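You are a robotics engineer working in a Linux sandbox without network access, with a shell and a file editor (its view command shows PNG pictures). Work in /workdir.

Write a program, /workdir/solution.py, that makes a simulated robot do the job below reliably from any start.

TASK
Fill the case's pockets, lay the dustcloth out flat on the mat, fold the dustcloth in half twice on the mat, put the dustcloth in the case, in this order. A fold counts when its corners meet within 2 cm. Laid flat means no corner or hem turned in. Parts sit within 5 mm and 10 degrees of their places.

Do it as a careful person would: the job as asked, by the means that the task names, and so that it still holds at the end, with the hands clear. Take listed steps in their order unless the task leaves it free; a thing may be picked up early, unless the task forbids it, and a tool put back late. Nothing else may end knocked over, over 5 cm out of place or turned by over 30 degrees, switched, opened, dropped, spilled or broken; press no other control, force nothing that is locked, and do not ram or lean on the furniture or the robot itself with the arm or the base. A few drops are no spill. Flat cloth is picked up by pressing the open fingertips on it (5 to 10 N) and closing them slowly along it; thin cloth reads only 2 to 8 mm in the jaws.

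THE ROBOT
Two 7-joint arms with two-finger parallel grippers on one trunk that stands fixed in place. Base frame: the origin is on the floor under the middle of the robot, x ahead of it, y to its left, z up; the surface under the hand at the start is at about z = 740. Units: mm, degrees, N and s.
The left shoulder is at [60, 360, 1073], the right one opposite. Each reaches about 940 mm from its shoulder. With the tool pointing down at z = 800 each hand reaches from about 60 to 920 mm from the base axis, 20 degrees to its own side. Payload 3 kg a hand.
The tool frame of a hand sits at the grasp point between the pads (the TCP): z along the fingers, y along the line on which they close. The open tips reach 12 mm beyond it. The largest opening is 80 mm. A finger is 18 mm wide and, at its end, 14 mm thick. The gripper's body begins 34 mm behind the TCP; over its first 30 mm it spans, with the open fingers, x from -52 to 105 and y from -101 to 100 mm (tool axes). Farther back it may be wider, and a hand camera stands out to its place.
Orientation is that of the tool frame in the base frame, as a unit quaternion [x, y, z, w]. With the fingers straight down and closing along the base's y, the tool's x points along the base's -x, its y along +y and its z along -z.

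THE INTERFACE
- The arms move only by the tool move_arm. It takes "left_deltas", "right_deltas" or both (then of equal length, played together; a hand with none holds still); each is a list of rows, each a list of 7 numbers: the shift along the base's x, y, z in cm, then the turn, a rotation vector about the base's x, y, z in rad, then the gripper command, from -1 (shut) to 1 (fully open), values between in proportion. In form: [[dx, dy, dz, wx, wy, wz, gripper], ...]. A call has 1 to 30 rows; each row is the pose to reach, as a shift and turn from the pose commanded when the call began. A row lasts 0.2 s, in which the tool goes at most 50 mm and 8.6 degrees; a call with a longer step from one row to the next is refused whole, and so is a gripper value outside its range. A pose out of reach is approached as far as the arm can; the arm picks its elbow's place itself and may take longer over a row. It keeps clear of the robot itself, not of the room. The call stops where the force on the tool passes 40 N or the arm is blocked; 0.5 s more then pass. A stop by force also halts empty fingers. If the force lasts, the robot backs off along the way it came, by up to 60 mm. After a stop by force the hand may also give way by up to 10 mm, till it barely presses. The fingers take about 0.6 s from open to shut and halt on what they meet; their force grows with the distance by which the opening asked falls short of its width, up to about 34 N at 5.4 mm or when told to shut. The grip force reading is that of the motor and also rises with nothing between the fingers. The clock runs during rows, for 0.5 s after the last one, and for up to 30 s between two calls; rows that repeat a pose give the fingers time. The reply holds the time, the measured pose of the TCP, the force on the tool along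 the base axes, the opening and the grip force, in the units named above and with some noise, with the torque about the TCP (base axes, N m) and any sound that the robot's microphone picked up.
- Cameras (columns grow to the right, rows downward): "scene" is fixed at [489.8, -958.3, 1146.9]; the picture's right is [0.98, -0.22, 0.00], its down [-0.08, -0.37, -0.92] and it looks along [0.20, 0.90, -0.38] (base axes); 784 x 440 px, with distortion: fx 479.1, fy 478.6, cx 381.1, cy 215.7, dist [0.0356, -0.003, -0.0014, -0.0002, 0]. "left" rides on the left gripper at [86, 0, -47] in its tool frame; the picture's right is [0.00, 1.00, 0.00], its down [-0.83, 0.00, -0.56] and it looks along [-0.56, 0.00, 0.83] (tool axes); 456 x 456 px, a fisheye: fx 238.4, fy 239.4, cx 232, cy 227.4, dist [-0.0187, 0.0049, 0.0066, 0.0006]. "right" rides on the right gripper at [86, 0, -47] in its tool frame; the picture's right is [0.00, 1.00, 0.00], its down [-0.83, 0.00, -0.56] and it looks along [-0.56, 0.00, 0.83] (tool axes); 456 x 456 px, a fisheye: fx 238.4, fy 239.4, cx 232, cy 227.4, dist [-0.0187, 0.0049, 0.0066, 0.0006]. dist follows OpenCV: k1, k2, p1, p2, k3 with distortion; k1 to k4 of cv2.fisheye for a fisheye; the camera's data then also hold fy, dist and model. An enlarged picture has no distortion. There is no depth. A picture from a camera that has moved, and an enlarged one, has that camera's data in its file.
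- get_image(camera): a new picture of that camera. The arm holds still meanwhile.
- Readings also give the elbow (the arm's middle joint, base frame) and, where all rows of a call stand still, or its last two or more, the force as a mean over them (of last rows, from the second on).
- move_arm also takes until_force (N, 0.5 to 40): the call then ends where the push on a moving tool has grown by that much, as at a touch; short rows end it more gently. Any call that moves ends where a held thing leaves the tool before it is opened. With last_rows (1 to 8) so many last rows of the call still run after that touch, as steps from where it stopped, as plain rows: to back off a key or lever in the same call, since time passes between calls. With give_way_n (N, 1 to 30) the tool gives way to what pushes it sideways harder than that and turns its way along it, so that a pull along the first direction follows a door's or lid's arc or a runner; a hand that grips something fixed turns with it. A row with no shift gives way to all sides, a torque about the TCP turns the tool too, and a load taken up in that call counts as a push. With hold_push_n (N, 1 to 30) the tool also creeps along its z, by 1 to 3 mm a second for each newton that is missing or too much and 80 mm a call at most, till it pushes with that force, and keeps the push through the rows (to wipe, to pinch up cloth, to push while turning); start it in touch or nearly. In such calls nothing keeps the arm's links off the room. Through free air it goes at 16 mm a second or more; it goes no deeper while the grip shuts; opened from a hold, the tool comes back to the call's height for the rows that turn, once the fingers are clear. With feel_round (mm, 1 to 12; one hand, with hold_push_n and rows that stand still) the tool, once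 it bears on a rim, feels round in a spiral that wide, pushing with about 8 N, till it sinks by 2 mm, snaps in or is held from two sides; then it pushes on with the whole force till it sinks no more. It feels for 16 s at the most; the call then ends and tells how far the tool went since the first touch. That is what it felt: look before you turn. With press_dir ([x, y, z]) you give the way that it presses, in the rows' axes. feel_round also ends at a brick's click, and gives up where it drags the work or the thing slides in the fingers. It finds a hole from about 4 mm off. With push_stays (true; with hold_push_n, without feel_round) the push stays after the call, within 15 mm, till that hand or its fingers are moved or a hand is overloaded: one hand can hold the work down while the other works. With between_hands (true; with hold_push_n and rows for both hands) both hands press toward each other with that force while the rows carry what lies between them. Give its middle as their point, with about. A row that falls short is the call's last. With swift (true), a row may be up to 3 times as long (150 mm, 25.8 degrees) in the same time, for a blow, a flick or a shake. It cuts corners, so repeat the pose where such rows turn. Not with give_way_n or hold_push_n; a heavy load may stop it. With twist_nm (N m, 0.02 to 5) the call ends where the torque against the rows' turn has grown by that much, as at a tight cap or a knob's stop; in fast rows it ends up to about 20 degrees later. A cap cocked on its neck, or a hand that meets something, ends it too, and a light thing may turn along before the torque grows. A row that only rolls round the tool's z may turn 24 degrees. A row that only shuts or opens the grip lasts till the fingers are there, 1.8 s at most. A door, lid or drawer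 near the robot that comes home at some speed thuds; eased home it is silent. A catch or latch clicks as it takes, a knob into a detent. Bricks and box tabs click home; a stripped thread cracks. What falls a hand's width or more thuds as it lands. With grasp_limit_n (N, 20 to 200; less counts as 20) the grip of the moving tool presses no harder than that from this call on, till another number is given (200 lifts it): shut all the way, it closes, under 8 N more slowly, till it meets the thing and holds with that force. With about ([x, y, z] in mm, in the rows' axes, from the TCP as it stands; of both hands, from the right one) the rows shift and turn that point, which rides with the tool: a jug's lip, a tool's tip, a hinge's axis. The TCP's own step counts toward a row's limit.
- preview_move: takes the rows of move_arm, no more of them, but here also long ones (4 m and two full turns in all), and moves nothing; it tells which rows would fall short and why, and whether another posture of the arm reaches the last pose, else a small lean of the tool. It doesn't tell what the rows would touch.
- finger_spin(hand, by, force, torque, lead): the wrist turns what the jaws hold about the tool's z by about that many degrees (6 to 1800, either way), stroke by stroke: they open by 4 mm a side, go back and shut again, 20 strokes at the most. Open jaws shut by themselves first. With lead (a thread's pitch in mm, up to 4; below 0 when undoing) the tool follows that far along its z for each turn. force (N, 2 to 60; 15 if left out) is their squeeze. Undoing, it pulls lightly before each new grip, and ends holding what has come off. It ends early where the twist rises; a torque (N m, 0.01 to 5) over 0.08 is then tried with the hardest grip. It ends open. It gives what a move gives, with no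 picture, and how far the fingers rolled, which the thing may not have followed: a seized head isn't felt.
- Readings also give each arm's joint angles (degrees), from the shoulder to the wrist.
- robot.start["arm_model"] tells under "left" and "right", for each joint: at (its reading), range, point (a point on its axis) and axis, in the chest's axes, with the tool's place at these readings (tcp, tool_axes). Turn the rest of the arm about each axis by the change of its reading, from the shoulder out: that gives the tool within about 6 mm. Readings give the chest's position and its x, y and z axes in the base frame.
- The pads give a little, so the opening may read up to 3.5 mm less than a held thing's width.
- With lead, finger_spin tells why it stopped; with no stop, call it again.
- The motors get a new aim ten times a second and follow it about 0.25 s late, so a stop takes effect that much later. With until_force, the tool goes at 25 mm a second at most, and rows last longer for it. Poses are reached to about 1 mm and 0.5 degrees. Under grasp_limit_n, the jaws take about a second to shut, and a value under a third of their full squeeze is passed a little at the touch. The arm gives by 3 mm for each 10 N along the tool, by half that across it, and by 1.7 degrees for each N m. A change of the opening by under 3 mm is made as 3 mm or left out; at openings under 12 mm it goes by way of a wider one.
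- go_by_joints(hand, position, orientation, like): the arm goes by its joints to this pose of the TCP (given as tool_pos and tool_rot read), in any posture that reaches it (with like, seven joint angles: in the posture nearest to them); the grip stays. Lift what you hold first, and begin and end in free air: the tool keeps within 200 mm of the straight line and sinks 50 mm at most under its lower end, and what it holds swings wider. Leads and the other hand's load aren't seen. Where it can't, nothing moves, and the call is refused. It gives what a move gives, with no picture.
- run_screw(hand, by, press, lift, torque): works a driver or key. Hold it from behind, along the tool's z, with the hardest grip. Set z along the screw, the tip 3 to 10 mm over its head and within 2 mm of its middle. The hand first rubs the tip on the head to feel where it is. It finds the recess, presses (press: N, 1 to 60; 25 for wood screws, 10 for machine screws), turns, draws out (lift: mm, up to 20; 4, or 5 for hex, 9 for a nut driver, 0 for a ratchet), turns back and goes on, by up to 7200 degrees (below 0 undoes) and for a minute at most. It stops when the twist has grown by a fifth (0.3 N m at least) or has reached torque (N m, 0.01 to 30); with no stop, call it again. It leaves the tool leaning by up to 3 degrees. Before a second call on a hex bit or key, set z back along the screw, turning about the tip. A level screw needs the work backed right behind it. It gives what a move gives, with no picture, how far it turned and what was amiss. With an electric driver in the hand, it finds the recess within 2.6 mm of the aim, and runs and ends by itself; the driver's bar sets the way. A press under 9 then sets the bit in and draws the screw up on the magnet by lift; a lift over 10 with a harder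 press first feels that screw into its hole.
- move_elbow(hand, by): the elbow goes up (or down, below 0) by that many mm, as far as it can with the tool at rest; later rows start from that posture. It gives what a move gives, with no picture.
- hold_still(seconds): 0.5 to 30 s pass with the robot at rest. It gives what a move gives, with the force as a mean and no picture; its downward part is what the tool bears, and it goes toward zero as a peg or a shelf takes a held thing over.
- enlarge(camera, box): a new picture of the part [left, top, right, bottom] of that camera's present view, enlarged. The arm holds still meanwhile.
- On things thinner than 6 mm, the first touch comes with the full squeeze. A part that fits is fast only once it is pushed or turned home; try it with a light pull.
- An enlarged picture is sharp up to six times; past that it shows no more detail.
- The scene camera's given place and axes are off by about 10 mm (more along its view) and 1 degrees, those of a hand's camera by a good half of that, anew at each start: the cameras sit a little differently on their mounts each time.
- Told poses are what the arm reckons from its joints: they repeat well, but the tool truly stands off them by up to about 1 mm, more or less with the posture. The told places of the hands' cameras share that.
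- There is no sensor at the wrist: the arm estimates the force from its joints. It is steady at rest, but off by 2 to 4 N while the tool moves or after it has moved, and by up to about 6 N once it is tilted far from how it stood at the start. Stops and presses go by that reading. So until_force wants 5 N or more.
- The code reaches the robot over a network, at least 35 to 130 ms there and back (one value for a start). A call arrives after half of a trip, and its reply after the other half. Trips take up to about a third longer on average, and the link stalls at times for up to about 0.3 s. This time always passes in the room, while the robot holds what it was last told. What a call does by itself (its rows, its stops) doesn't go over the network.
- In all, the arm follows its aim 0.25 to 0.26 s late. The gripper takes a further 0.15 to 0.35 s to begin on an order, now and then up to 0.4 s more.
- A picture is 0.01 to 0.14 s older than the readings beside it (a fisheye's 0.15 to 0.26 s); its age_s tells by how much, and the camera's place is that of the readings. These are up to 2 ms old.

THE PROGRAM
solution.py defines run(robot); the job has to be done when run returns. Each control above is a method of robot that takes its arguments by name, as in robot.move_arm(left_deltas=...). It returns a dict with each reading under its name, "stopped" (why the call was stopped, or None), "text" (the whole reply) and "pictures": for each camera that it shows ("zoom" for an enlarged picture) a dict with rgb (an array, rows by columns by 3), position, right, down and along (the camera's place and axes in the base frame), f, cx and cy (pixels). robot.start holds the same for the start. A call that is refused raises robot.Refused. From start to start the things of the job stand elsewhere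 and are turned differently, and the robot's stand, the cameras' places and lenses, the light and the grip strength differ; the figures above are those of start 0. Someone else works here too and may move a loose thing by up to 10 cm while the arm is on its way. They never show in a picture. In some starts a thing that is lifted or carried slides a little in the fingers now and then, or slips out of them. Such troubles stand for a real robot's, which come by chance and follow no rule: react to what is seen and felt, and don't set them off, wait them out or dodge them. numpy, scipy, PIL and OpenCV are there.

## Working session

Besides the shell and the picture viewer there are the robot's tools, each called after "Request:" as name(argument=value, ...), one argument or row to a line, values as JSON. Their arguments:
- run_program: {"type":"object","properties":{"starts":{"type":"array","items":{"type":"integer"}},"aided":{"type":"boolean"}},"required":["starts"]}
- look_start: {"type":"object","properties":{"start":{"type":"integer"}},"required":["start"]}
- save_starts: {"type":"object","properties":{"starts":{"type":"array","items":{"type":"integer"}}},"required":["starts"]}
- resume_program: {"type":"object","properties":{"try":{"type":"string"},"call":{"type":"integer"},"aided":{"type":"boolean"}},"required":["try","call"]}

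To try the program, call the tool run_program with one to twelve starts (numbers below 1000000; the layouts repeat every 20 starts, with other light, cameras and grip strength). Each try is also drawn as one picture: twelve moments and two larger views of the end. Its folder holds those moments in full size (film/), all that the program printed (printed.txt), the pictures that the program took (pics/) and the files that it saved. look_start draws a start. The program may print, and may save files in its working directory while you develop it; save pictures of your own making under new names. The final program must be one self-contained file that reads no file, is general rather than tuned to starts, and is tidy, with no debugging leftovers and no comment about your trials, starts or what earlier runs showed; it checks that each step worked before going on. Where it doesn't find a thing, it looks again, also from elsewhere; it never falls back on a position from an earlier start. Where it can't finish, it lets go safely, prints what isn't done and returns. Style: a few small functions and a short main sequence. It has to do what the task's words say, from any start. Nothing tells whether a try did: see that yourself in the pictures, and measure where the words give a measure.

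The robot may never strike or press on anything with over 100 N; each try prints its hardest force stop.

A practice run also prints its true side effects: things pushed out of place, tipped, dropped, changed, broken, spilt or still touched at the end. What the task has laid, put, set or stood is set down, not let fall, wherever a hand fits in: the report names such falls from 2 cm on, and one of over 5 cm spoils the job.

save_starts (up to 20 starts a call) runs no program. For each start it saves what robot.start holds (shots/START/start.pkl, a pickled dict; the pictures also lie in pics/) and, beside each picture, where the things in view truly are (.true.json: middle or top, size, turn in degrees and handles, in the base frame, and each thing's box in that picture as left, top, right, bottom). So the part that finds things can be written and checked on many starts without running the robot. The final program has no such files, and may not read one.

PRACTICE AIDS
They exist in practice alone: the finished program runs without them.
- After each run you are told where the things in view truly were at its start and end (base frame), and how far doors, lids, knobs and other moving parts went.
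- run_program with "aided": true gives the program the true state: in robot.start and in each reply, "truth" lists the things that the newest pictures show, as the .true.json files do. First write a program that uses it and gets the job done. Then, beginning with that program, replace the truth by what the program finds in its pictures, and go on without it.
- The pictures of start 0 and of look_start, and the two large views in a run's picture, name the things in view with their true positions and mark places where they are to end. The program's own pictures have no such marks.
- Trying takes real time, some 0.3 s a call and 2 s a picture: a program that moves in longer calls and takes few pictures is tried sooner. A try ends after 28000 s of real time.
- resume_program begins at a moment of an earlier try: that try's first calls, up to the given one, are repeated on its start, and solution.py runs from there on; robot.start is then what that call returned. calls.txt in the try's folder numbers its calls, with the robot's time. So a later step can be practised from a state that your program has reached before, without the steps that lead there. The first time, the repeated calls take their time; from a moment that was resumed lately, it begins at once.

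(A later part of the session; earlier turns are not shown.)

```bash
cd /workdir; wc -l dev/src/*.py; for s in 122 128 133 139 123 125 138 136; do echo "=== $s"; grep -aiE "mishap|its limit|flat\?|strip|packet|lag|stagger|not done|cycle" runs/149_start$s/log.txt | cut -c1-200 | head -50; done
```

```text
  418 dev/src/10_core.py
  214 dev/src/20_things.py
  141 dev/src/30_bench.py
  333 dev/src/40_parts.py
  142 dev/src/45_hold.py
  148 dev/src/50_sight.py
  220 dev/src/60_flat.py
  200 dev/src/70_fold.py
   26 dev/src/80_main.py
 1842 total
=== 122
   [stop] 30 stopped in row 6 (right hand): the force on the tool passed its limit  [-0.9, -1.4, 0.0] [-0.8, -1.3, 2.0] [717.1, -119.6, 947.1] [326.1, 180.1, 1130.0] [27.0, 66.9, 28.9, 35.1, -30.8, 78
=== 128
[76 t108.4] mishap stopped in row 7 (right hand): the held thing left the tool; the commanded pose is now the measured one
[124 t202.1] mishap the pocket for the grease pot was not found
[139 t232.2] mishap the grease pot is not where it seemed
[171 t290.8] mishap the pocket for the grease pot was not found
[209 t365.1] mishap the pocket for the grease pot was not found
[247 t440.3] mishap the pocket for the grease pot was not found
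[262 t469.7] mishap the grease pot is not where it seemed
[272 t484.8] mishap the grease pot is not where it seemed
[282 t499.4] mishap the grease pot is not where it seemed
[294 t520.5] mishap stopped in row 7 (right hand): the held thing left the tool; the commanded pose is now the measured one
[325 t574.8] mishap the fingers met something at the bit box
[417 t734.4] flat? 99.4 [637.9 445.1 743. ] -21.5 261.0 False
[464 t859.2] flat? 146.1 [572.9 -43.2 743. ] -40.7 29.5 False
[481 t909.9] flat? 28.7 [729.4 -14.6 743. ] -4.0 11.4 False
[501 t967.4] flat? 8.1 [724.  -27.4 743. ] 0.9 -6.0 True
[508 t982.6] flat? 6.1 [724.  -27.7 743. ] 0.9 -5.4 True
[535 t1060.6] CHECKPOINT cpstrip 535
[540 t1066.9] strip 808.0 [  63. -116.] [  65. -115.]
[540 t1066.9] stagger [6. 1. 0.]
[550 t1098.0] CHECKPOINT cppacket 550
[559 t1112.6] stagger [15.7 13.3  0. ]
[559 t1112.6] lag 16.0 6.9
[559 t1112.6] stagger [15.7 13.3  0. ]
[559 t1112.6] packet 5.5 [738.7 -25.  743. ] 1.2 [ 7.2 10.9] 20.6
[559 t1112.6] mishap the corners of the folded cloth do not meet
[567 t1126.3] flat? 146.3 [637.4 -80.7 743. ] 89.4 -91.9 False
[629 t1291.2] flat? 146.1 [558.5  -9.9 743. ] 48.5 40.3 False
[646 t1344.1] flat? 37.3 [730.6 -22.9 743. ] -2.9 1.3 False
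[670 t1414.6] flat? 8.9 [723.1 -28.4 743. ] 0.5 -6.0 True
[678 t1430.8] flat? 6.4 [722.8 -28.5 743. ] 0.7 -5.5 True
[700 t1491.2] CHECKPOINT cpstrip 700
[704 t1496.1] strip 807.0 [  65. -114.] [  65. -114.]
[704 t1496.1] stagger [7. 0. 0.]
[714 t1526.0] CHECKPOINT cppacket 714
[722 t1539.7] stagger [16.   0.9  0. ]
[722 t1539.7] lag 16.0 2.7
[728 t1552.1] stagger [7.  2.9 0. ]
[728 t1552.1] lag 7.0 3.0
[728 t1552.1] stagger [7.  2.9 0. ]
[728 t1552.1] packet 3.6 [734.8 -24.7 743. ] -0.5 [4.9 7.1] 7.6
[741 t1587.8] stagger [-3.1 20.8  0. ]
[741 t1587.8] packet 5.3 [ 675.3 -438.9  743. ] -81.4 [9.3 8. ] 21.0
[741 t1587.8] mishap the corners of the folded cloth do not meet
[749 t1600.5] flat? 145.6 [ 746.5 -531.1  743. ] 7.5 269.5 False
=== 133
   [stop] 260 stopped in row 5 (right hand): the force on the tool passed its limit  [-0.7, 0.5, 1.2] [0.0, -0.7, 6.6] [449.0, 331.6, 1079.3] [-15.9, 256.9, 1373.1] [-32.8, -34.0, 33.5, 145.0, 20.0, 6
[260 t360.6] mishap stopped in row 5 (right hand): the force on the tool passed its limit at 47 N (the readings are from after the stop); the commanded pose is now the measured one
[318 t455.8] mishap stopped in row 11 (right hand): the held thing left the tool; the commanded pose is now the measured one
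[348 t512.2] flat? 107.2 [842.4 205.3 743. ] 16.9 227.0 False
[396 t649.3] flat? 146.4 [571.5 -59.5 743. ] -44.0 14.9 False
[410 t690.1] flat? 36.8 [723.7 -21.2 743. ] -4.4 5.2 True
[432 t746.2] flat? 9.5 [722.7 -30.9 743. ] 3.2 -3.0 True
[454 t805.2] CHECKPOINT cpstrip 454
[459 t811.4] strip 805.0 [  63. -116.] [  65. -116.]
[459 t811.4] stagger [6. 0. 0.]
[469 t841.3] CHECKPOINT cppacket 469
[478 t855.4] stagger [17.   2.2  0. ]
[478 t855.4] lag 17.0 2.6
[485 t867.7] stagger [10.   1.1  0. ]
[485 t867.7] lag 10.0 2.7
[485 t867.7] stagger [10.   1.1  0. ]
[485 t867.7] packet 7.0 [732.5 -24.6 743. ] 0.5 [ 4.7 11.9] 10.0
[498 t902.7] stagger [-2.  29.9  0. ]
[498 t902.7] packet 6.9 [ 676.3 -408.   743. ] -88.0 [8.9 6.1] 30.0
[498 t902.7] mishap the corners of the folded cloth do not meet
[506 t915.0] flat? 143.5 [ 618.9 -304.5  743. ] -0.5 231.0 False
[558 t1044.7] flat? 91.6 [551.5 187.2 743. ] -89.9 190.6 False
[621 t1213.8] flat? 143.1 [544.1 -55.1 743. ] -51.1 49.3 False
[638 t1262.1] flat? 45.7 [727.6 -39.7 743. ] 8.0 -22.2 False
[658 t1321.1] flat? 8.3 [714.3 -36.3 743. ] 1.4 -1.0 True
[665 t1338.9] flat? 8.0 [714.1 -36.1 743. ] 1.3 -0.7 True
[688 t1395.1] CHECKPOINT cpstrip 688
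[693 t1400.8] strip 807.3 [  61. -120.] [  55. -117.]
[693 t1400.8] stagger [0. 2. 0.]
[703 t1429.3] CHECKPOINT cppacket 703
[711 t1442.5] stagger [4.9 7.  0. ]
[711 t1442.5] lag 5.0 0
[711 t1442.5] stagger [4.9 7.  0. ]
[711 t1442.5] packet 5.3 [733.1 -33.8 743. ] 0.4 [4.9 9.1] 8.6
[724 t1477.0] stagger [ 1.7 21.9  0. ]
[724 t1477.0] packet 8.6 [ 681.5 -411.5  743. ] 85.7 [10.9  3.5] 22.0
[724 t1477.0] mishap the corners of the folded cloth do not meet
[732 t1489.2] flat? 121.9 [ 726.6 -281.9  743. ] 12.9 234.0 False
=== 139
[189 t285.9] flat? 106.9 [909.1 293.7 743. ] 36.2 292.9 False
[237 t415.8] flat? 146.4 [549.  27. 743.] 53.5 61.6 False
[254 t467.5] flat? 58.5 [702.3 -18.8 743. ] -1.7 -2.0 False
[275 t522.6] flat? 7.9 [723.6 -32.3 743. ] 2.4 -6.0 True
[298 t583.5] CHECKPOINT cpstrip 298
[303 t589.1] strip 804.0 [  62. -117.] [  66. -114.]
[303 t589.1] stagger [8. 1. 0.]
[313 t618.9] CHECKPOINT cppacket 313
[322 t632.8] stagger [14.  0.  0.]
[322 t632.8] lag 14.0 3.6
[322 t632.8] stagger [14.  0.  0.]
[322 t632.8] packet 5.9 [729.1 -25.2 743. ] 0.1 [ 7.1 11.2] 14.0
[332 t654.7] stagger [16.  -0.3  0. ]
[332 t654.7] lag 16.0 3.6
[332 t654.7] stagger [16.  -0.3  0. ]
[332 t654.7] packet 6.9 [729.1 -25.  743. ] -0.9 [ 7.9 11.9] 16.0
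[345 t693.3] stagger [-0.1 23.   0. ]
[345 t693.3] packet 13.3 [ 667.7 -442.8  743. ] -89.8 [15.7  7.1] 23.0
[345 t693.3] mishap the corners of the folded cloth do not meet
[353 t705.8] flat? 119.7 [ 696.9 -307.8  743. ] 19.6 265.9 False
[402 t830.4] flat? 143.2 [559.7   9.  743. ] 49.8 54.7 False
[416 t868.6] flat? 62.1 [736.5 -55.  743. ] -73.0 15.0 True
[430 t911.4] flat? 79.6 [752.1 -68.2 743. ] -66.8 8.5 False
[494 t1071.0] flat? 146.2 [548.3 -35.8 743. ] -48.9 63.8 False
   [stop] 501 stopped in row 12 (left hand): the force on the tool passed its limit  [-0.4, 1.5, 0.6] [0.9, 1.8, -0.7] [573.4, 187.1, 752.5] [294.8, 294.2, 1291.0] [14.4, 33.6, 3.5, 126.1, -5.6, 20.4,
[512 t1123.3] flat? 130.6 [673.2 -78.2 743. ] -82.4 1.3 False
[578 t1298.6] flat? 138.1 [543.1 -38.9 743. ] -54.7 49.8 False
[595 t1351.1] flat? 110.9 [689.5 -45.4 743. ] 85.4 -11.9 False
=== 123
[195 t307.6] flat? 117.3 [837.8 307.7 743. ] 33.1 312.0 False
   [stop] 208 stopped in row 6 (left hand): the force on the tool passed its limit a [-1.0, 0.1, 0.0] [-0.5, 0.5, 1.3] [612.9, 314.6, 752.3] [307.0, 337.2, 1285.1] [5.6, 34.8, -0.8, 123.4, 1.2, 21.8, 
[210 t344.2] mishap the cloth would not be pinched
[218 t356.1] flat? 113.2 [852.3 349.7 743. ] -56.7 310.0 False
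[251 t442.0] flat? 146.3 [555.5  10.6 743. ] 44.7 44.1 False
[269 t488.8] flat? 27.9 [743.4 -16.5 743. ] 0.4 -0.5 True
[294 t557.9] flat? 9.4 [719.4 -29.2 743. ] 0.8 -4.0 True
[301 t572.6] flat? 6.8 [719.5 -30.  743. ] 0.9 -4.5 True
[324 t630.1] CHECKPOINT cpstrip 324
[329 t636.0] strip 808.0 [  63. -116.] [  63. -115.]
[329 t636.0] stagger [6. 0. 0.]
[339 t666.3] CHECKPOINT cppacket 339
[348 t680.4] stagger [15.  1.  0.]
[348 t680.4] lag 15.0 8.6
[348 t680.4] stagger [15.  1.  0.]
[348 t680.4] packet 5.1 [741.6 -26.  743. ] -0.0 [9. 9.] 15.0
[362 t716.8] stagger [-0.6 20.   0. ]
[362 t716.8] packet 6.9 [ 682.2 -436.8  743. ] 88.8 [8.7 7.2] 20.0
[362 t716.8] mishap the corners of the folded cloth do not meet
[370 t729.7] flat? 145.7 [ 627.8 -332.9  743. ] -2.1 255.3 False
[425 t872.6] flat? 146.4 [577.9 195.5 743. ] 58.8 221.8 False
[461 t968.2] flat? 146.0 [566.9 -24.5 743. ] 52.0 24.2 False
[475 t1009.8] flat? 146.3 [721.8 -41.5 743. ] -0.8 -24.2 True
[490 t1051.1] flat? 43.5 [719.1 -18.6 743. ] 2.8 -9.0 True
[512 t1113.6] flat? 6.0 [719.6 -32.5 743. ] 1.3 -6.0 True
[534 t1174.5] CHECKPOINT cpstrip 534
[540 t1181.5] strip 809.0 [  62. -116.] [  64. -116.]
[540 t1181.5] stagger [3. 1. 0.]
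[550 t1210.9] CHECKPOINT cppacket 550
[559 t1225.2] stagger [2.9 2.1 0. ]
[559 t1225.2] lag 3.0 1.3
[559 t1225.2] stagger [2.9 2.1 0. ]
[559 t1225.2] packet 4.8 [737.5 -25.8 743. ] 1.6 [5.1 8.6] 3.6
[573 t1261.8] stagger [-1.  2.  0.]
[573 t1261.8] packet 4.4 [ 677.9 -435.   743. ] -89.7 [5.4 7.4] 2.2
=== 125
[75 t100.7] mishap the grease pot is not in the hand
[199 t308.2] flat? 116.4 [819.9 253.  743. ] 38.6 255.0 False
[247 t443.4] flat? 146.1 [561.1 -25.1 743. ] 53.6 30.5 False
[298 t587.6] flat? 145.9 [573.5 -42.9 743. ] -44.2 17.6 False
[315 t634.7] flat? 29.5 [747.3 -31.1 743. ] -3.8 -11.6 False
[335 t691.1] flat? 7.1 [720.1 -32.6 743. ] 0.7 -6.0 True
[357 t748.6] CHECKPOINT cpstrip 357
[362 t754.4] strip 803.0 [  63. -116.] [  65. -112.]
[362 t754.4] stagger [7. 0. 0.]
[372 t784.0] CHECKPOINT cppacket 372
[382 t799.0] stagger [17.  1.  0.]
[382 t799.0] lag 17.0 5.3
[382 t799.0] stagger [17.  1.  0.]
[382 t799.0] packet 5.9 [730.4 -25.1 743. ] -0.1 [10.  9.] 17.0
[395 t834.1] stagger [-0.2 20.   0. ]
[395 t834.1] packet 4.8 [ 677.4 -436.   743. ] -89.4 [7.1 5.2] 20.0
[395 t834.1] mishap the corners of the folded cloth do not meet
[403 t847.0] flat? 145.7 [ 733.4 -333.   743. ] 1.1 254.5 False
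[469 t1016.4] flat? 138.5 [547.1  23.1 743. ] 54.1 46.2 False
[486 t1064.8] flat? 44.8 [726.  -34.5 743. ] 3.0 -12.6 False
[506 t1118.5] flat? 7.3 [714.9 -31.3 743. ] 1.0 -1.0 True
[528 t1172.6] CHECKPOINT cpstrip 528
[533 t1178.5] strip 807.0 [  62. -117.] [  63. -116.]
[533 t1178.5] stagger [4. 0. 0.]
[543 t1206.9] CHECKPOINT cppacket 543
[551 t1219.8] stagger [7. 1. 0.]
[551 t1219.8] lag 7.0 0
[551 t1219.8] stagger [7. 1. 0.]
[551 t1219.8] packet 4.9 [731.9 -26.4 743. ] -0.3 [6.4 7.4] 7.1
[564 t1255.2] stagger [-2.1  2.9  0. ]
[564 t1255.2] packet 2.8 [ 676.3 -436.2  743. ] -88.0 [4.4 5.6] 3.6
=== 138
[189 t290.8] flat? 101.7 [910.  285.3 743. ] -62.8 267.6 False
[239 t427.6] flat? 146.2 [568.5 -82.2 743. ] -51.1 34.4 False
[256 t477.8] flat? 40.8 [737.3 -37.3 743. ] 4.4 -2.5 False
[282 t554.8] flat? 6.6 [720.9 -31.4 743. ] -0.8 -7.0 True
[306 t614.6] CHECKPOINT cpstrip 306
[311 t620.8] strip 805.0 [  62. -117.] [  61. -117.]
[311 t620.8] stagger [2. 2. 0.]
[321 t652.0] CHECKPOINT cppacket 321
[330 t666.7] stagger [3. 2. 0.]
[330 t666.7] lag 3.0 0
[330 t666.7] stagger [3. 2. 0.]
[330 t666.7] packet 3.7 [728.1 -28.2 743. ] -0.1 [2.3 6.8] 3.6
[343 t701.9] stagger [-0.5 23.   0. ]
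[343 t701.9] packet 8.8 [ 677.3 -436.9  743. ] -88.7 [ 5.4 12. ] 23.0
[343 t701.9] mishap the corners of the folded cloth do not meet
[351 t714.6] flat? 145.7 [ 730.8 -333.4  743. ] 2.3 254.5 False
[400 t843.2] flat? 141.8 [552.3 -44.2 743. ] -59.1 55.8 False
   [stop] 408 stopped in row 9 (left hand): the force on the tool passed its limit a [0.5, -0.8, 2.0] [1.5, 0.1, -3.2] [602.7, 184.8, 752.3] [312.0, 319.1, 1275.9] [5.9, 37.1, 10.6, 119.8, -15.5, 24.5
[419 t889.3] flat? 54.7 [718.2 -27.5 743. ] -1.2 -4.8 False
[439 t953.4] flat? 15.6 [714.7 -34.4 743. ] 1.1 -2.2 False
[459 t1009.7] flat? 8.0 [721.1 -32.6 743. ] -0.2 -8.0 True
[482 t1066.8] CHECKPOINT cpstrip 482
[487 t1072.8] strip 807.0 [  63. -115.] [  64. -116.]
[487 t1072.8] stagger [2. 0. 0.]
[497 t1102.6] CHECKPOINT cppacket 497
[505 t1115.4] stagger [3. 1. 0.]
[505 t1115.4] lag 3.0 0
[505 t1115.4] stagger [3. 1. 0.]
[505 t1115.4] packet 4.5 [731.8 -25.7 743. ] 0.7 [5.2 8. ] 3.2
[519 t1152.0] stagger [-1.1  2.   0. ]
[519 t1152.0] packet 3.4 [ 677.6 -435.   743. ] -88.4 [4.2 6.2] 2.2
=== 136
[162 t243.8] mishap stopped in row 15 (right hand): the held thing left the tool; the commanded pose is now the measured one
[212 t329.0] flat? 104.7 [926.5 192.6 743. ] 1.9 225.0 False
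[259 t469.9] flat? 145.8 [569.6 -36.4 743. ] -50.3 56.0 False
[269 t505.3] mishap stopped in row 14 (right hand): the held thing left the tool; the commanded pose is now the measured one
[277 t522.8] flat? 93.7 [639.  155.1 743. ] 53.4 51.0 False
[322 t641.4] flat? 141.5 [544.7 -26.  743. ] -52.5 57.6 False
[353 t720.4] flat? 142.3 [558.3 -58.8 743. ] -41.4 24.2 False
[370 t766.5] flat? 43.5 [745.8 -11.  743. ] -9.2 22.3 False
[390 t825.2] flat? 7.9 [717.5 -15.1 743. ] -6.2 16.9 True
[396 t841.0] flat? 13.3 [728.3 -19.3 743. ] -3.8 7.2 True
[406 t872.4] flat? 6.8 [730.2 -18.2 743. ] -4.0 8.2 True
[412 t887.7] flat? 7.7 [725.9 -25.7 743. ] -0.4 -8.8 True
[434 t949.8] CHECKPOINT cpstrip 434
[439 t955.5] strip 805.0 [  60. -117.] [  62. -117.]
[439 t955.5] stagger [8. 1. 0.]
[449 t986.7] CHECKPOINT cppacket 449
[458 t1000.9] stagger [12.   2.3  0. ]
[458 t1000.9] lag 12.0 0
[465 t1013.7] stagger [7.  0.2 0. ]
[465 t1013.7] lag 7.0 0
[465 t1013.7] stagger [7.  0.2 0. ]
[465 t1013.7] packet 5.9 [729.7 -26.  743. ] 1.3 [5.2 9. ] 7.0
[478 t1049.9] stagger [-2.1  1.9  0. ]
[478 t1049.9] packet 3.2 [ 676.  -432.1  743. ] -88.2 [5.9 6.1] 2.8
```

```bash
cd /workdir; cat dev/src/30_bench.py dev/src/80_main.py; cat dev/build.py; cat dev/x0.py
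```

```text
# ---------------------------------------------------------------- the bench

def hand_points(opening):
    """Points on the outside of a hand, in its tool frame."""
    fingers = [lattice([-9, 0, 9], [side * (opening / 2 + out)], [z])
               for side in (1, -1) for out, z in ((0, 12), (7, 12), (14, 12), (14, -8), (21, -20), (28, -30))]
    across = np.linspace(-100, 100, 26)
    return np.vstack([*fingers, lattice([-22, -11, 0, 11, 22], across, [-34]), lattice([-32, 32], across, [-60, -80, -100]),
                      lattice([-52, -40], [-16, 0, 16], [-35, -55, -78]), lattice([70, 88, 105], [-15, 0, 15], [-34, -50]),
                      rings((45, -110), (45, -150), (50, -200)), rings((45, -110), sides=12) - [45, 45, 0]])


def hull_at(waypoint):
    return Pose(waypoint[:3], tool_turn(waypoint[3:6]))(hand_points(waypoint[6]))


class Bench:
    """Where things were last seen."""

    plan = Plan(vec(780, 0, TABLE_Z), 390, 780, 3)

    def __init__(self, rig):
        self.rig, self.mat, self.case, self.parts = rig, None, None, {}
        self.edge_x, self.wall_y, self.cloth, self.shifts = None, None, None, []

    @property
    def lane(self):
        """The y along which the cloth is spread: on the mat, but a little away from the case."""
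        return self.mat.at[1] + 20

    @property
    def foam_z(self):
        return self.case.at[2] + CASE_SIZE[2]

    def place_case(self, case):
        """Notes the case's new pose; the parts that stand in it have gone along."""
        for part, pose in self.parts.items():
            if self.floor(pose.at) > self.mat.at[2]:
                self.parts[part] = case * self.case.inverse() * pose
        self.case = case

    def pocket(self, part):
        return self.case * Pose(vec(part.pocket_at, CASE_SIZE[2]), turn(0))

    def floor(self, point):
        """The level of the mat, the bay's floor or the foam under a point."""
        x, y, _ = self.case.inverse()(point)
        if abs(x) > CASE_SIZE[0] / 2 or abs(y) > CASE_SIZE[1] / 2:
            return self.mat.at[2]
        return self.foam_z if x > BAY_MIDDLE[0] + BAY_SIZE[0] / 2 else self.case(BAY_MIDDLE)[2]

    def heights(self, margin, without=None):
        """The lowest level at which a hand keeps a margin from everything, over the whole plan."""
        heights = np.full(self.plan.shape, self.mat.at[2] + 1)
        leaflet = self.mat.at[2] + 1.3 * (self.plan.points[..., 0] - self.mat.at[0] - MAT_SIZE[0] / 2 - 15)
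        case, bay = (self.plan.footprint(self.case(box)) for box in (block(*CASE_SIZE), block(*BAY_SIZE, 0) + BAY_MIDDLE))
        tops = [(case, self.case(BAY_MIDDLE)[2] + 1), (case & ~bay, self.foam_z + 1.5), (self.plan.points[..., 1] > self.wall_y, 1500)]
        for part, pose in self.parts.items():
            if part is not without:
                tops.append((self.plan.footprint(pose(part.body)), pose(part.body)[:, 2].max() + margin * 0.7))
        for footprint, top in tops:
            heights = np.maximum(heights, top * grown(footprint, margin / self.plan.cell))
        return np.maximum(heights, leaflet)

    def overlap(self, heights, points):
        """By how much the points would have to rise to be clear of the heights."""
        return (self.plan.read(heights, points) - points[:, 2]).max()

    def travel(self, hand, goal, load=NO_LOAD, without=None):
        """Takes a hand and its load to a waypoint, or as far down to it as is clear, and no higher than need be."""
        hand.mend_posture()
        heights, points = self.heights(15, without), np.vstack([hand_points(max(hand.reading("width"), goal[6])), load])
        way = np.linspace(hand.here, goal, 25)
        floors = np.array([w[2] + 10 + self.overlap(heights, Pose(w[:3], tool_turn(w[3:6]))(points)) for w in way])
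        arch = np.minimum(np.maximum.accumulate(floors), np.maximum.accumulate(floors[::-1])[::-1])
        way[:, 2] = np.maximum(np.linspace(*np.maximum(way[:, 2], floors)[[0, -1]], 25), maximum_filter1d(arch, 9))
        way[1:, 6] = goal[6]
        self.rig.move({hand: [*way[::4], vec(goal[:2], max(goal[2], floors[-1]), goal[3:])]})


def parking(hand):
    return hand.waypoint(vec(450, 330 * hand.side, 1080), (180, 0, 0), FULL_OPENING)


def first_look(bench):
    """Finds the mat and the case, and from the mat's grey the colour cast of each camera."""
    rig = bench.rig
    rig.move({hand: [hand.toward(vec(hand.pose.at[:2], max(hand.pose.at[2], 1000)), opening=FULL_OPENING)] for hand in rig.hands})
    for x, shift, z in ((600, 0, 1100), (620, -120, 1150), (620, 120, 1150), (540, 0, 1200)):
        rig.move({hand: [hand.waypoint(vec(x, 230 * hand.side + shift, z), (180, 0, 0))] for hand in rig.hands})
        views = {hand: hand.look() for hand in rig.hands}
        bench.mat = find_mat(views[rig.right]) or find_mat(views[rig.left])
        if bench.mat:
            spots = bench.mat(lattice(range(-150, 150, 5), range(-180, 180, 5), [0]))
            for hand, view in views.items():
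                hand.grey = view.grey = np.median(view.sample(spots[None])[0][view.clear(spots)], 0).astype(np.float32)
            bench.case = find_case(views[rig.right])
            if bench.case:
                return
    raise Trouble("the mat and the case were not found")


def calibrate(bench):
    """Measures how the hand cameras sit, from views of the bench at several places and attitudes."""
    rig, middle = bench.rig, bench.mat.at + 20 * UP
    views = {hand: [] for hand in rig.hands}
    for distance in (250, 290):
        for x, y, facing, lean in ((20, -110, 180, 0), (20, 110, 180, 0), (-90, 0, 180, 10), (0, 0, 90, -12),
                                   (-90, 0, 80, 30), (30, 100, 28, 5), (30, -110, 10, 5), (70, 0, 10, 38)):
            rig.move({hand: [hand.gazing(middle + [x, y + 290 * hand.side, 0], distance, (facing * hand.side, lean, 0))]
                      for hand in rig.hands})
            for hand in rig.hands:
                views[hand].append(hand.look())
        mounts = [fit_mount(views[hand], Plan(middle + [80, 290 * hand.side, 0], 340, 400, 1.0)) for hand in rig.hands]
        say("mounts", *[m if m is None else vec(m[:3], np.degrees(m[3:]) * 10) for m in mounts])
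        if all(mount is not None for mount in mounts):
            rig.left.mount, rig.right.mount = mounts
            return views
    raise Trouble("the hand cameras could not be calibrated")


def survey(bench, hand, target, distance=350):
    bench.travel(hand, hand.gazing(target, distance, (10 * hand.side, 12, 0)))
    return hand.look()


def measure_table(bench):
    """Finds the table's front edge and its end at the wall, and the mat's place more exactly."""
    rig = bench.rig
    for shift in (0, -40, 40):
        rig.move({hand: [hand.gazing(vec(670, bench.mat.at[1] + y + shift, TABLE_Z), 380, (0, 20, 0))]
                  for hand, y in ((rig.left, 340), (rig.right, -10))})
        right_view, left_view = rig.right.look(), rig.left.look()
        bench.mat = find_mat(right_view) or bench.mat
        front, side = (vec(bench.mat(spot)[:2], TABLE_Z) for spot in ([-170, 0, 0], [-40, 200, 0]))
        to_edge, to_wall = find_table_end(right_view, front, 180), find_table_end(left_view, side + [0, 250, 0], 90)
        say("table", bench.mat.at, to_edge and front[0] - to_edge, to_wall and side[1] + 250 + to_wall)
        if to_edge and to_wall:
            bench.edge_x, bench.wall_y = front[0] - to_edge, side[1] + 250 + to_wall
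            return
    raise Trouble("the table's edges were not found")
# ---------------------------------------------------------------- the job

def withdraw(bench):
    """Lets go of whatever is still held, low down, and takes the hands clear."""
    rig = bench.rig
    if bench.cloth:
        put_down(bench)
    with suppress(Mishap):
        hover(rig, {hand: vec(aside(hand)[:6], FULL_OPENING) for hand in rig.hands})


def run(robot):
    bench = Bench(Rig(robot))
    undone = "the pockets are not filled and the dustcloth is not stowed"
    try:
        first_look(bench)
        calibrate(bench)
        measure_table(bench)
        checkpoint(bench, "cpa")
        fill_pockets(bench)
        checkpoint(bench, "cpb")
        undone = "the dustcloth is not folded and in the case"
        stow_cloth(bench)
    except (Trouble, Mishap) as trouble:
        print(f"Not done: {undone} ({trouble}).")
    withdraw(bench)
import sys,glob,re
src=''.join(open(f).read().rstrip('\n')+'\n\n\n' for f in sorted(glob.glob('/workdir/dev/src/*.py'))).rstrip('\n')+'\n'
open('/workdir/dev/sol.py','w').write(src+'\n\nif "say" not in globals():\n    def say(*a): pass\n')
if len(sys.argv)>1 and sys.argv[1]=='final':
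    src=re.sub(r'^ *(say|checkpoint)\(.*\n','',src,flags=re.M)
else:
    src+=open('/workdir/dev/debug.py').read()
    if len(sys.argv)>1: src+='\n'+open(sys.argv[1]).read()
    src+='\nrun = _wrap(run)\n'
compile(src,'solution.py','exec')
open('/workdir/solution.py','w').write(src)
MAX_REAL=2300
```

```bash
cd /workdir; cat dev/src/70_fold.py
```

```text
# ---------------------------------------------------------------- folding the cloth and putting it away

STRIP_SIZE, PACKET_SIZE = (291.0, 176.0), (147.0, 176.0)
BITE_OFFSET = 10


def far_hand(bench):
    """The hand on whose side the mat lies. The first crease ends up on that side."""
    return bench.rig.right if bench.mat.at[1] < 0 else bench.rig.left


def draw_to_edge(bench, pose):
    """Slides the flat cloth to the table's edge, where both its long hems are in reach. Gives its pose."""
    goal = Pose(vec(bench.edge_x - 7 + SHORT_SIDE / 2, bench.mat.at[1] + 10 * far_hand(bench).side, 0), turn(0))
    for _ in range(4):
        slide_flat(bench, pose, Pose(goal.at + 0.1 * (goal.at - pose.at), goal.rot))
        pose, gap = see_cloth(bench, goal.at + [40, 0, 0]).fit((SHORT_SIDE, LONG_SIDE))
        say("at edge?", gap, pose.at, pose.yaw, goal.at)
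        if gap > 18:
            break
        if abs(pose.at[0] - goal.at[0]) < 8 and abs(pose.at[1] - goal.at[1]) < 25 and abs(pose.yaw) < 5:
            return pose
    raise Mishap("the cloth would not slide flat")


def sides_at(cloth, x):
    """The y of the outline's left and right side near that x."""
    ys = cloth.outline[np.abs(cloth.outline[:, 0] - x) < 6, 1]
    if len(ys) == 0:
        raise Mishap("the cloth is not where it was laid")
    return ys.max(), ys.min()


def fold_once(bench, pose):
    """Lifts the cloth by the middles of its long hems, so that it hangs doubled, and lays it down sideways as a strip
    whose near end juts out over the table's edge. It lands wholly on the table, where no corner can curl under."""
    def held(x, y, z, near_tilt, far_tilt, far_lean=9):
        return {hand: with_tips_at(hand, vec(bench.edge_x + x + reach, middle + way * y, z), tipped((0, lean, 0), tilt, -90 * way))
                for hand, reach, lean, tilt in ((near, 0, 20, near_tilt), (far, span, far_lean, far_tilt))}

    rig, far = bench.rig, far_hand(bench)
    near, way, middle = rig.other(far), far.side, np.clip(0, bench.mat.at[1] - 100, bench.mat.at[1] + 100)
    pinches = {hand: Pinch(vec(pose([x, 0, 0])[0], np.mean(sides_at(bench.cloth, pose.at[0] + 0.88 * x)) - 2 * way, 0), (pose.yaw, lean, 0))
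               for hand, x, lean in ((near, 12 - SHORT_SIDE / 2, 20), (far, SHORT_SIDE / 2 - 10, 11))}
    hover(rig, {hand: place.waypoint(hand) + vec(0, 100 * hand.side, 60, 0, 0, 0, 0) for hand, place in pinches.items()})
    rig.move({hand: [raised(place.waypoint(hand), 40)] for hand, place in pinches.items()})
    pinch(rig, pinches)
    span = norm(far.pose(12 * UP) - near.pose(12 * UP))
    rig.move(together(held(-20, 30, 935, 0, 0)), speed=14)
    far.go(far.pose.at + [20, 0, 0], speed=2, until_force=5)
    rig.rest(0.5)
    span = norm(far.pose(12 * UP) - near.pose(12 * UP)) - 2
    say("span", span, near.reading("width"), far.reading("width"))
    rig.move(together(held(12, -102, 922, 10, 25, 14)), speed=14, spin=3)
    rig.rest(1.0)
    rig.move(together(held(12, -45, 890, 14, 25, 14), held(12, 5, 848, 14, 24, 13), held(12, 55, 783, 16, 20),
                      held(-3, 100, 752, 16, 18)), speed=10, spin=3)
    release(rig, rig.hands, (0, 23 * way, 15), 20)
    rig.move({hand: [hand.toward(hand.pose.at + [0, 110 * hand.side, 20])] for hand in rig.hands})


def hook(rig, spots):
    """Gets a finger of either hand under the strip's jutting end, at the given spots, and grips it."""
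    def hooking(x, z, out=0, opening=60):
        attitudes = {hand: tipped((85 * hand.side, 0, 0), 50, -5 * hand.side) for hand in rig.hands}
        return {hand: hand.waypoint(vec(spots[hand][0] + x, spots[hand][1] + out * hand.side, z)
                                    - tool_turn(attitude).apply([0, -hand.side * opening / 2, 12]), attitude, opening)
                for hand, attitude in attitudes.items()}

    level = TABLE_Z + 3
    hover(rig, {hand: hand.waypoint(vec(500, spots[hand][1] + 150 * hand.side, 900), outward(hand), 60) for hand in rig.hands})
    rig.move(together(hooking(-34, level + 47, 100), hooking(-44, level - 31, 30)), speed=30)
    rig.move(together(hooking(-24, level - 35), hooking(-1, level - 35), hooking(-1, level - 21)), speed=10)
    rig.move(together(hooking(0, level)), speed=5)
    rig.move(together(*[hooking(0, level, 0, opening) for opening in (50, 40, 30, 20, 10, 0, 0, 0)]))
    say("hooked", rig.left.reading("width"), rig.right.reading("width"))
    if not all(map(has_cloth, rig.hands)):
        raise Mishap("the strip's end was missed")


def fold_again(bench):
    """Takes the strip's near end by both corners and lays it on the far end. Gives the place of that end's open corner."""
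    def held(share, z, tilt):
        return {hand: with_tips_at(hand, vec(start[hand] + share * (end[hand] - start[hand]), z),
                                   tipped(tipped(outward(hand), tilt, 0), 3.8, -90 * hand.side)) for hand in rig.hands}

    rig, strip = bench.rig, see_cloth(bench, vec(700, 0, 0))
    far_x = np.percentile(strip.outline[strip.outline[:, 0] > strip.farthest(0)[0] - 15, 0], 60)
    near_sides, far_sides = sides_at(strip, bench.edge_x + 15), sides_at(strip, far_x - 25)
    say("strip", far_x, vec(near_sides), vec(far_sides))
    placed = 0 < bench.edge_x + STRIP_SIZE[0] - far_x < 45 and all(150 < np.ptp(ys) < 186 for ys in (near_sides, far_sides))
    if not placed or norm(strip.stagger(-45 * far_hand(bench).side)) > 15:
        raise Mishap("the first fold is not neat")
    hook(rig, {hand: vec(bench.edge_x - 6, y - 15 * hand.side) for hand, y in zip(rig.hands, near_sides)})
    start = {hand: hand.pose(12 * UP)[:2] for hand in rig.hands}
    hems = rig.hands.index(rig.other(far_hand(bench)))
    across = far_sides[hems] - near_sides[hems] - 2 * far_hand(bench).side
    end = {hand: vec(2 * far_x - STRIP_SIZE[0] - x - 18, y + across) for hand, (x, y) in start.items()}
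    rig.move(together(held(0.03, 775, 48)), speed=12, spin=4)
    rig.move(together(held(0.2, 825, 35), held(0.45, 850, 15)), speed=12, spin=4)
    rig.move(together(held(0.7, 825, 0), held(0.9, 782, -5), held(1, 762, -5)), speed=12, spin=4)
    rig.move({hand: [hand.toward(opening=20)] * 3 + [hand.toward(hand.pose.at + shift, opening=20)
                                                     for shift in ([2, 0, 35], [-20, 30 * hand.side, 90])] for hand in rig.hands}, speed=8)
    return strip.corner(-45 * far_hand(bench).side)[0]


def check_packet(bench, cloth, way):
    """The pose of the twice folded cloth, whose open end points about that way, if its corners meet."""
    pose, gap = cloth.fit(PACKET_SIZE)
    excess = np.ptp(pose.inverse()(cloth.outline), axis=0)[:2] - PACKET_SIZE
    stagger = norm(cloth.stagger(way + wrap(pose.yaw - way, 180) - 45 * far_hand(bench).side))
    say("packet", gap, pose.at, pose.yaw, excess, stagger)
    if gap > 12 or excess.max() > 15 or stagger > 19:
        raise Mishap("the corners of the folded cloth do not meet")
    return pose


def smooth_packet(bench, lowest_corner):
    """Strokes the packet's uppermost layer toward the corners below it, if it lies back. The layer under it may go along,
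    so the stroke is shorter where that one already juts out beyond the lowest corner. Gives the packet's pose."""
    rig, cloth = bench.rig, see_cloth(bench, vec(730, 0, 0))
    for _ in range(2):
        pose, gap = cloth.fit(PACKET_SIZE)
        way = pose.yaw - 45 * far_hand(bench).side
        corner, lag = cloth.corner(way)[0], cloth.stagger(way)
        back, jut = lag @ heading(pose.yaw), max((corner - lowest_corner) @ heading(pose.yaw), 0)
        say("lag", back, jut)
        if gap > 18 or not min(9 + 2 * jut, 18) < back < 32:
            break
        start = corner - lag - 40 * heading(way)
        spots = np.linspace(start, start + np.clip(back + 1 - 2 * jut, 10, 18) * unit(lag), 8)
        stroke(rig, {rig.right: plan_stroke(bench, rig.right, spots, 2.7)})
        cloth = see_cloth(bench, cloth.middle)
    return check_packet(bench, cloth, 0)


def bite_crease(bench, lowest_corner):
    """Grips all four layers of the packet across its last crease: one finger pins them while the other turns the crease up.
    Gives the way in which the packet's open end points."""
    rig, hand = bench.rig, bench.rig.right
    for inset in 1, 5, 9:
        pose = smooth_packet(bench, lowest_corner)
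        spot = pose([inset - PACKET_SIZE[0] / 2, -BITE_OFFSET * far_hand(bench).side, 0])
        goal = standing(hand, vec(spot[:2], bench.mat.at[2] + 0.6), (pose.yaw - 90, 0, 0), 44)
        hover(rig, {hand: raised(goal, 14)})
        rig.move({hand: [goal]}, speed=1.5)
        shut_slowly(rig, [hand], 22, heading(pose.yaw))
        if has_cloth(hand):
            return pose.yaw
        release(rig, [hand])
    raise Slip("the folded cloth would not be gripped")


def tow_into_bay(bench, yaw):
    """Tows the packet like a trailer, round a bend and in over the case's side wall. Lifted clear, it would sag into pleats."""
    def towing(point, way, tilt):
        way += bench.case.yaw
        return hand.waypoint(bench.case(point), tipped((way - 90, 0, 0), tilt, way))

    rig, hand, length = bench.rig, bench.rig.right, 100
    bay = BAY_MIDDLE + [0.5 * BITE_OFFSET * far_hand(bench).side, 0, 0]
    start, end = bench.case.inverse()(hand.pose.at + length * heading(yaw)), bay + [0, 140 + length, 0]
    bend, turning = vec(end[0], start[1], 0), []
    for share in np.linspace(0.1, 1, 10):
        before, after = start + share * (bend - start), bend + share * (end - bend)
        way = bearing(before - after)
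        ahead = before + share * (after - before) - length * heading(way)
        turning.append(towing(vec(ahead[:2], np.interp(ahead[1] - bay[1], [140, 240, 330], [95, 68, 55])), way, 25))
    rig.move({hand: turning}, speed=10, spin=4)
    rig.move({hand: [towing(bay + [0, y, z], 90, tilt) for y, z, tilt in ((90, 88, 25), (30, 70, 20), (-30, 50, 12), (-75, 34, 0))]},
             speed=10, spin=3)
    release(rig, [hand], (0, -15, 10), 24)


def put_in_case(bench, lowest_corner):
    locate_case(bench)
    tow_into_bay(bench, bite_crease(bench, lowest_corner))
    check_packet(bench, see_cloth(bench, bench.case(BAY_MIDDLE)), bench.case.yaw + 90)
    beyond = np.abs(bench.case.inverse()(bench.cloth.outline) - BAY_MIDDLE)[:, :2] - vec(BAY_SIZE) / 2
    say("in bay", beyond.max(0))
    if beyond.max() > 10:
        raise Mishap("the cloth does not lie wholly in the case")


def stow_cloth(bench):
    """Lays the cloth flat, folds it twice and puts it away, beginning anew if a step goes wrong."""
    for _ in range(5):
        pose = lay_flat(bench)
        checkpoint(bench, "cpflat")
        try:
            fold_once(bench, draw_to_edge(bench, pose))
            checkpoint(bench, "cpstrip")
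            lowest_corner = fold_again(bench)
            checkpoint(bench, "cppacket")
            put_in_case(bench, lowest_corner)
            return
        except Mishap as mishap:
            say("mishap", mishap)
            put_down(bench)
    raise Trouble("the dustcloth is not folded and in the case")
```

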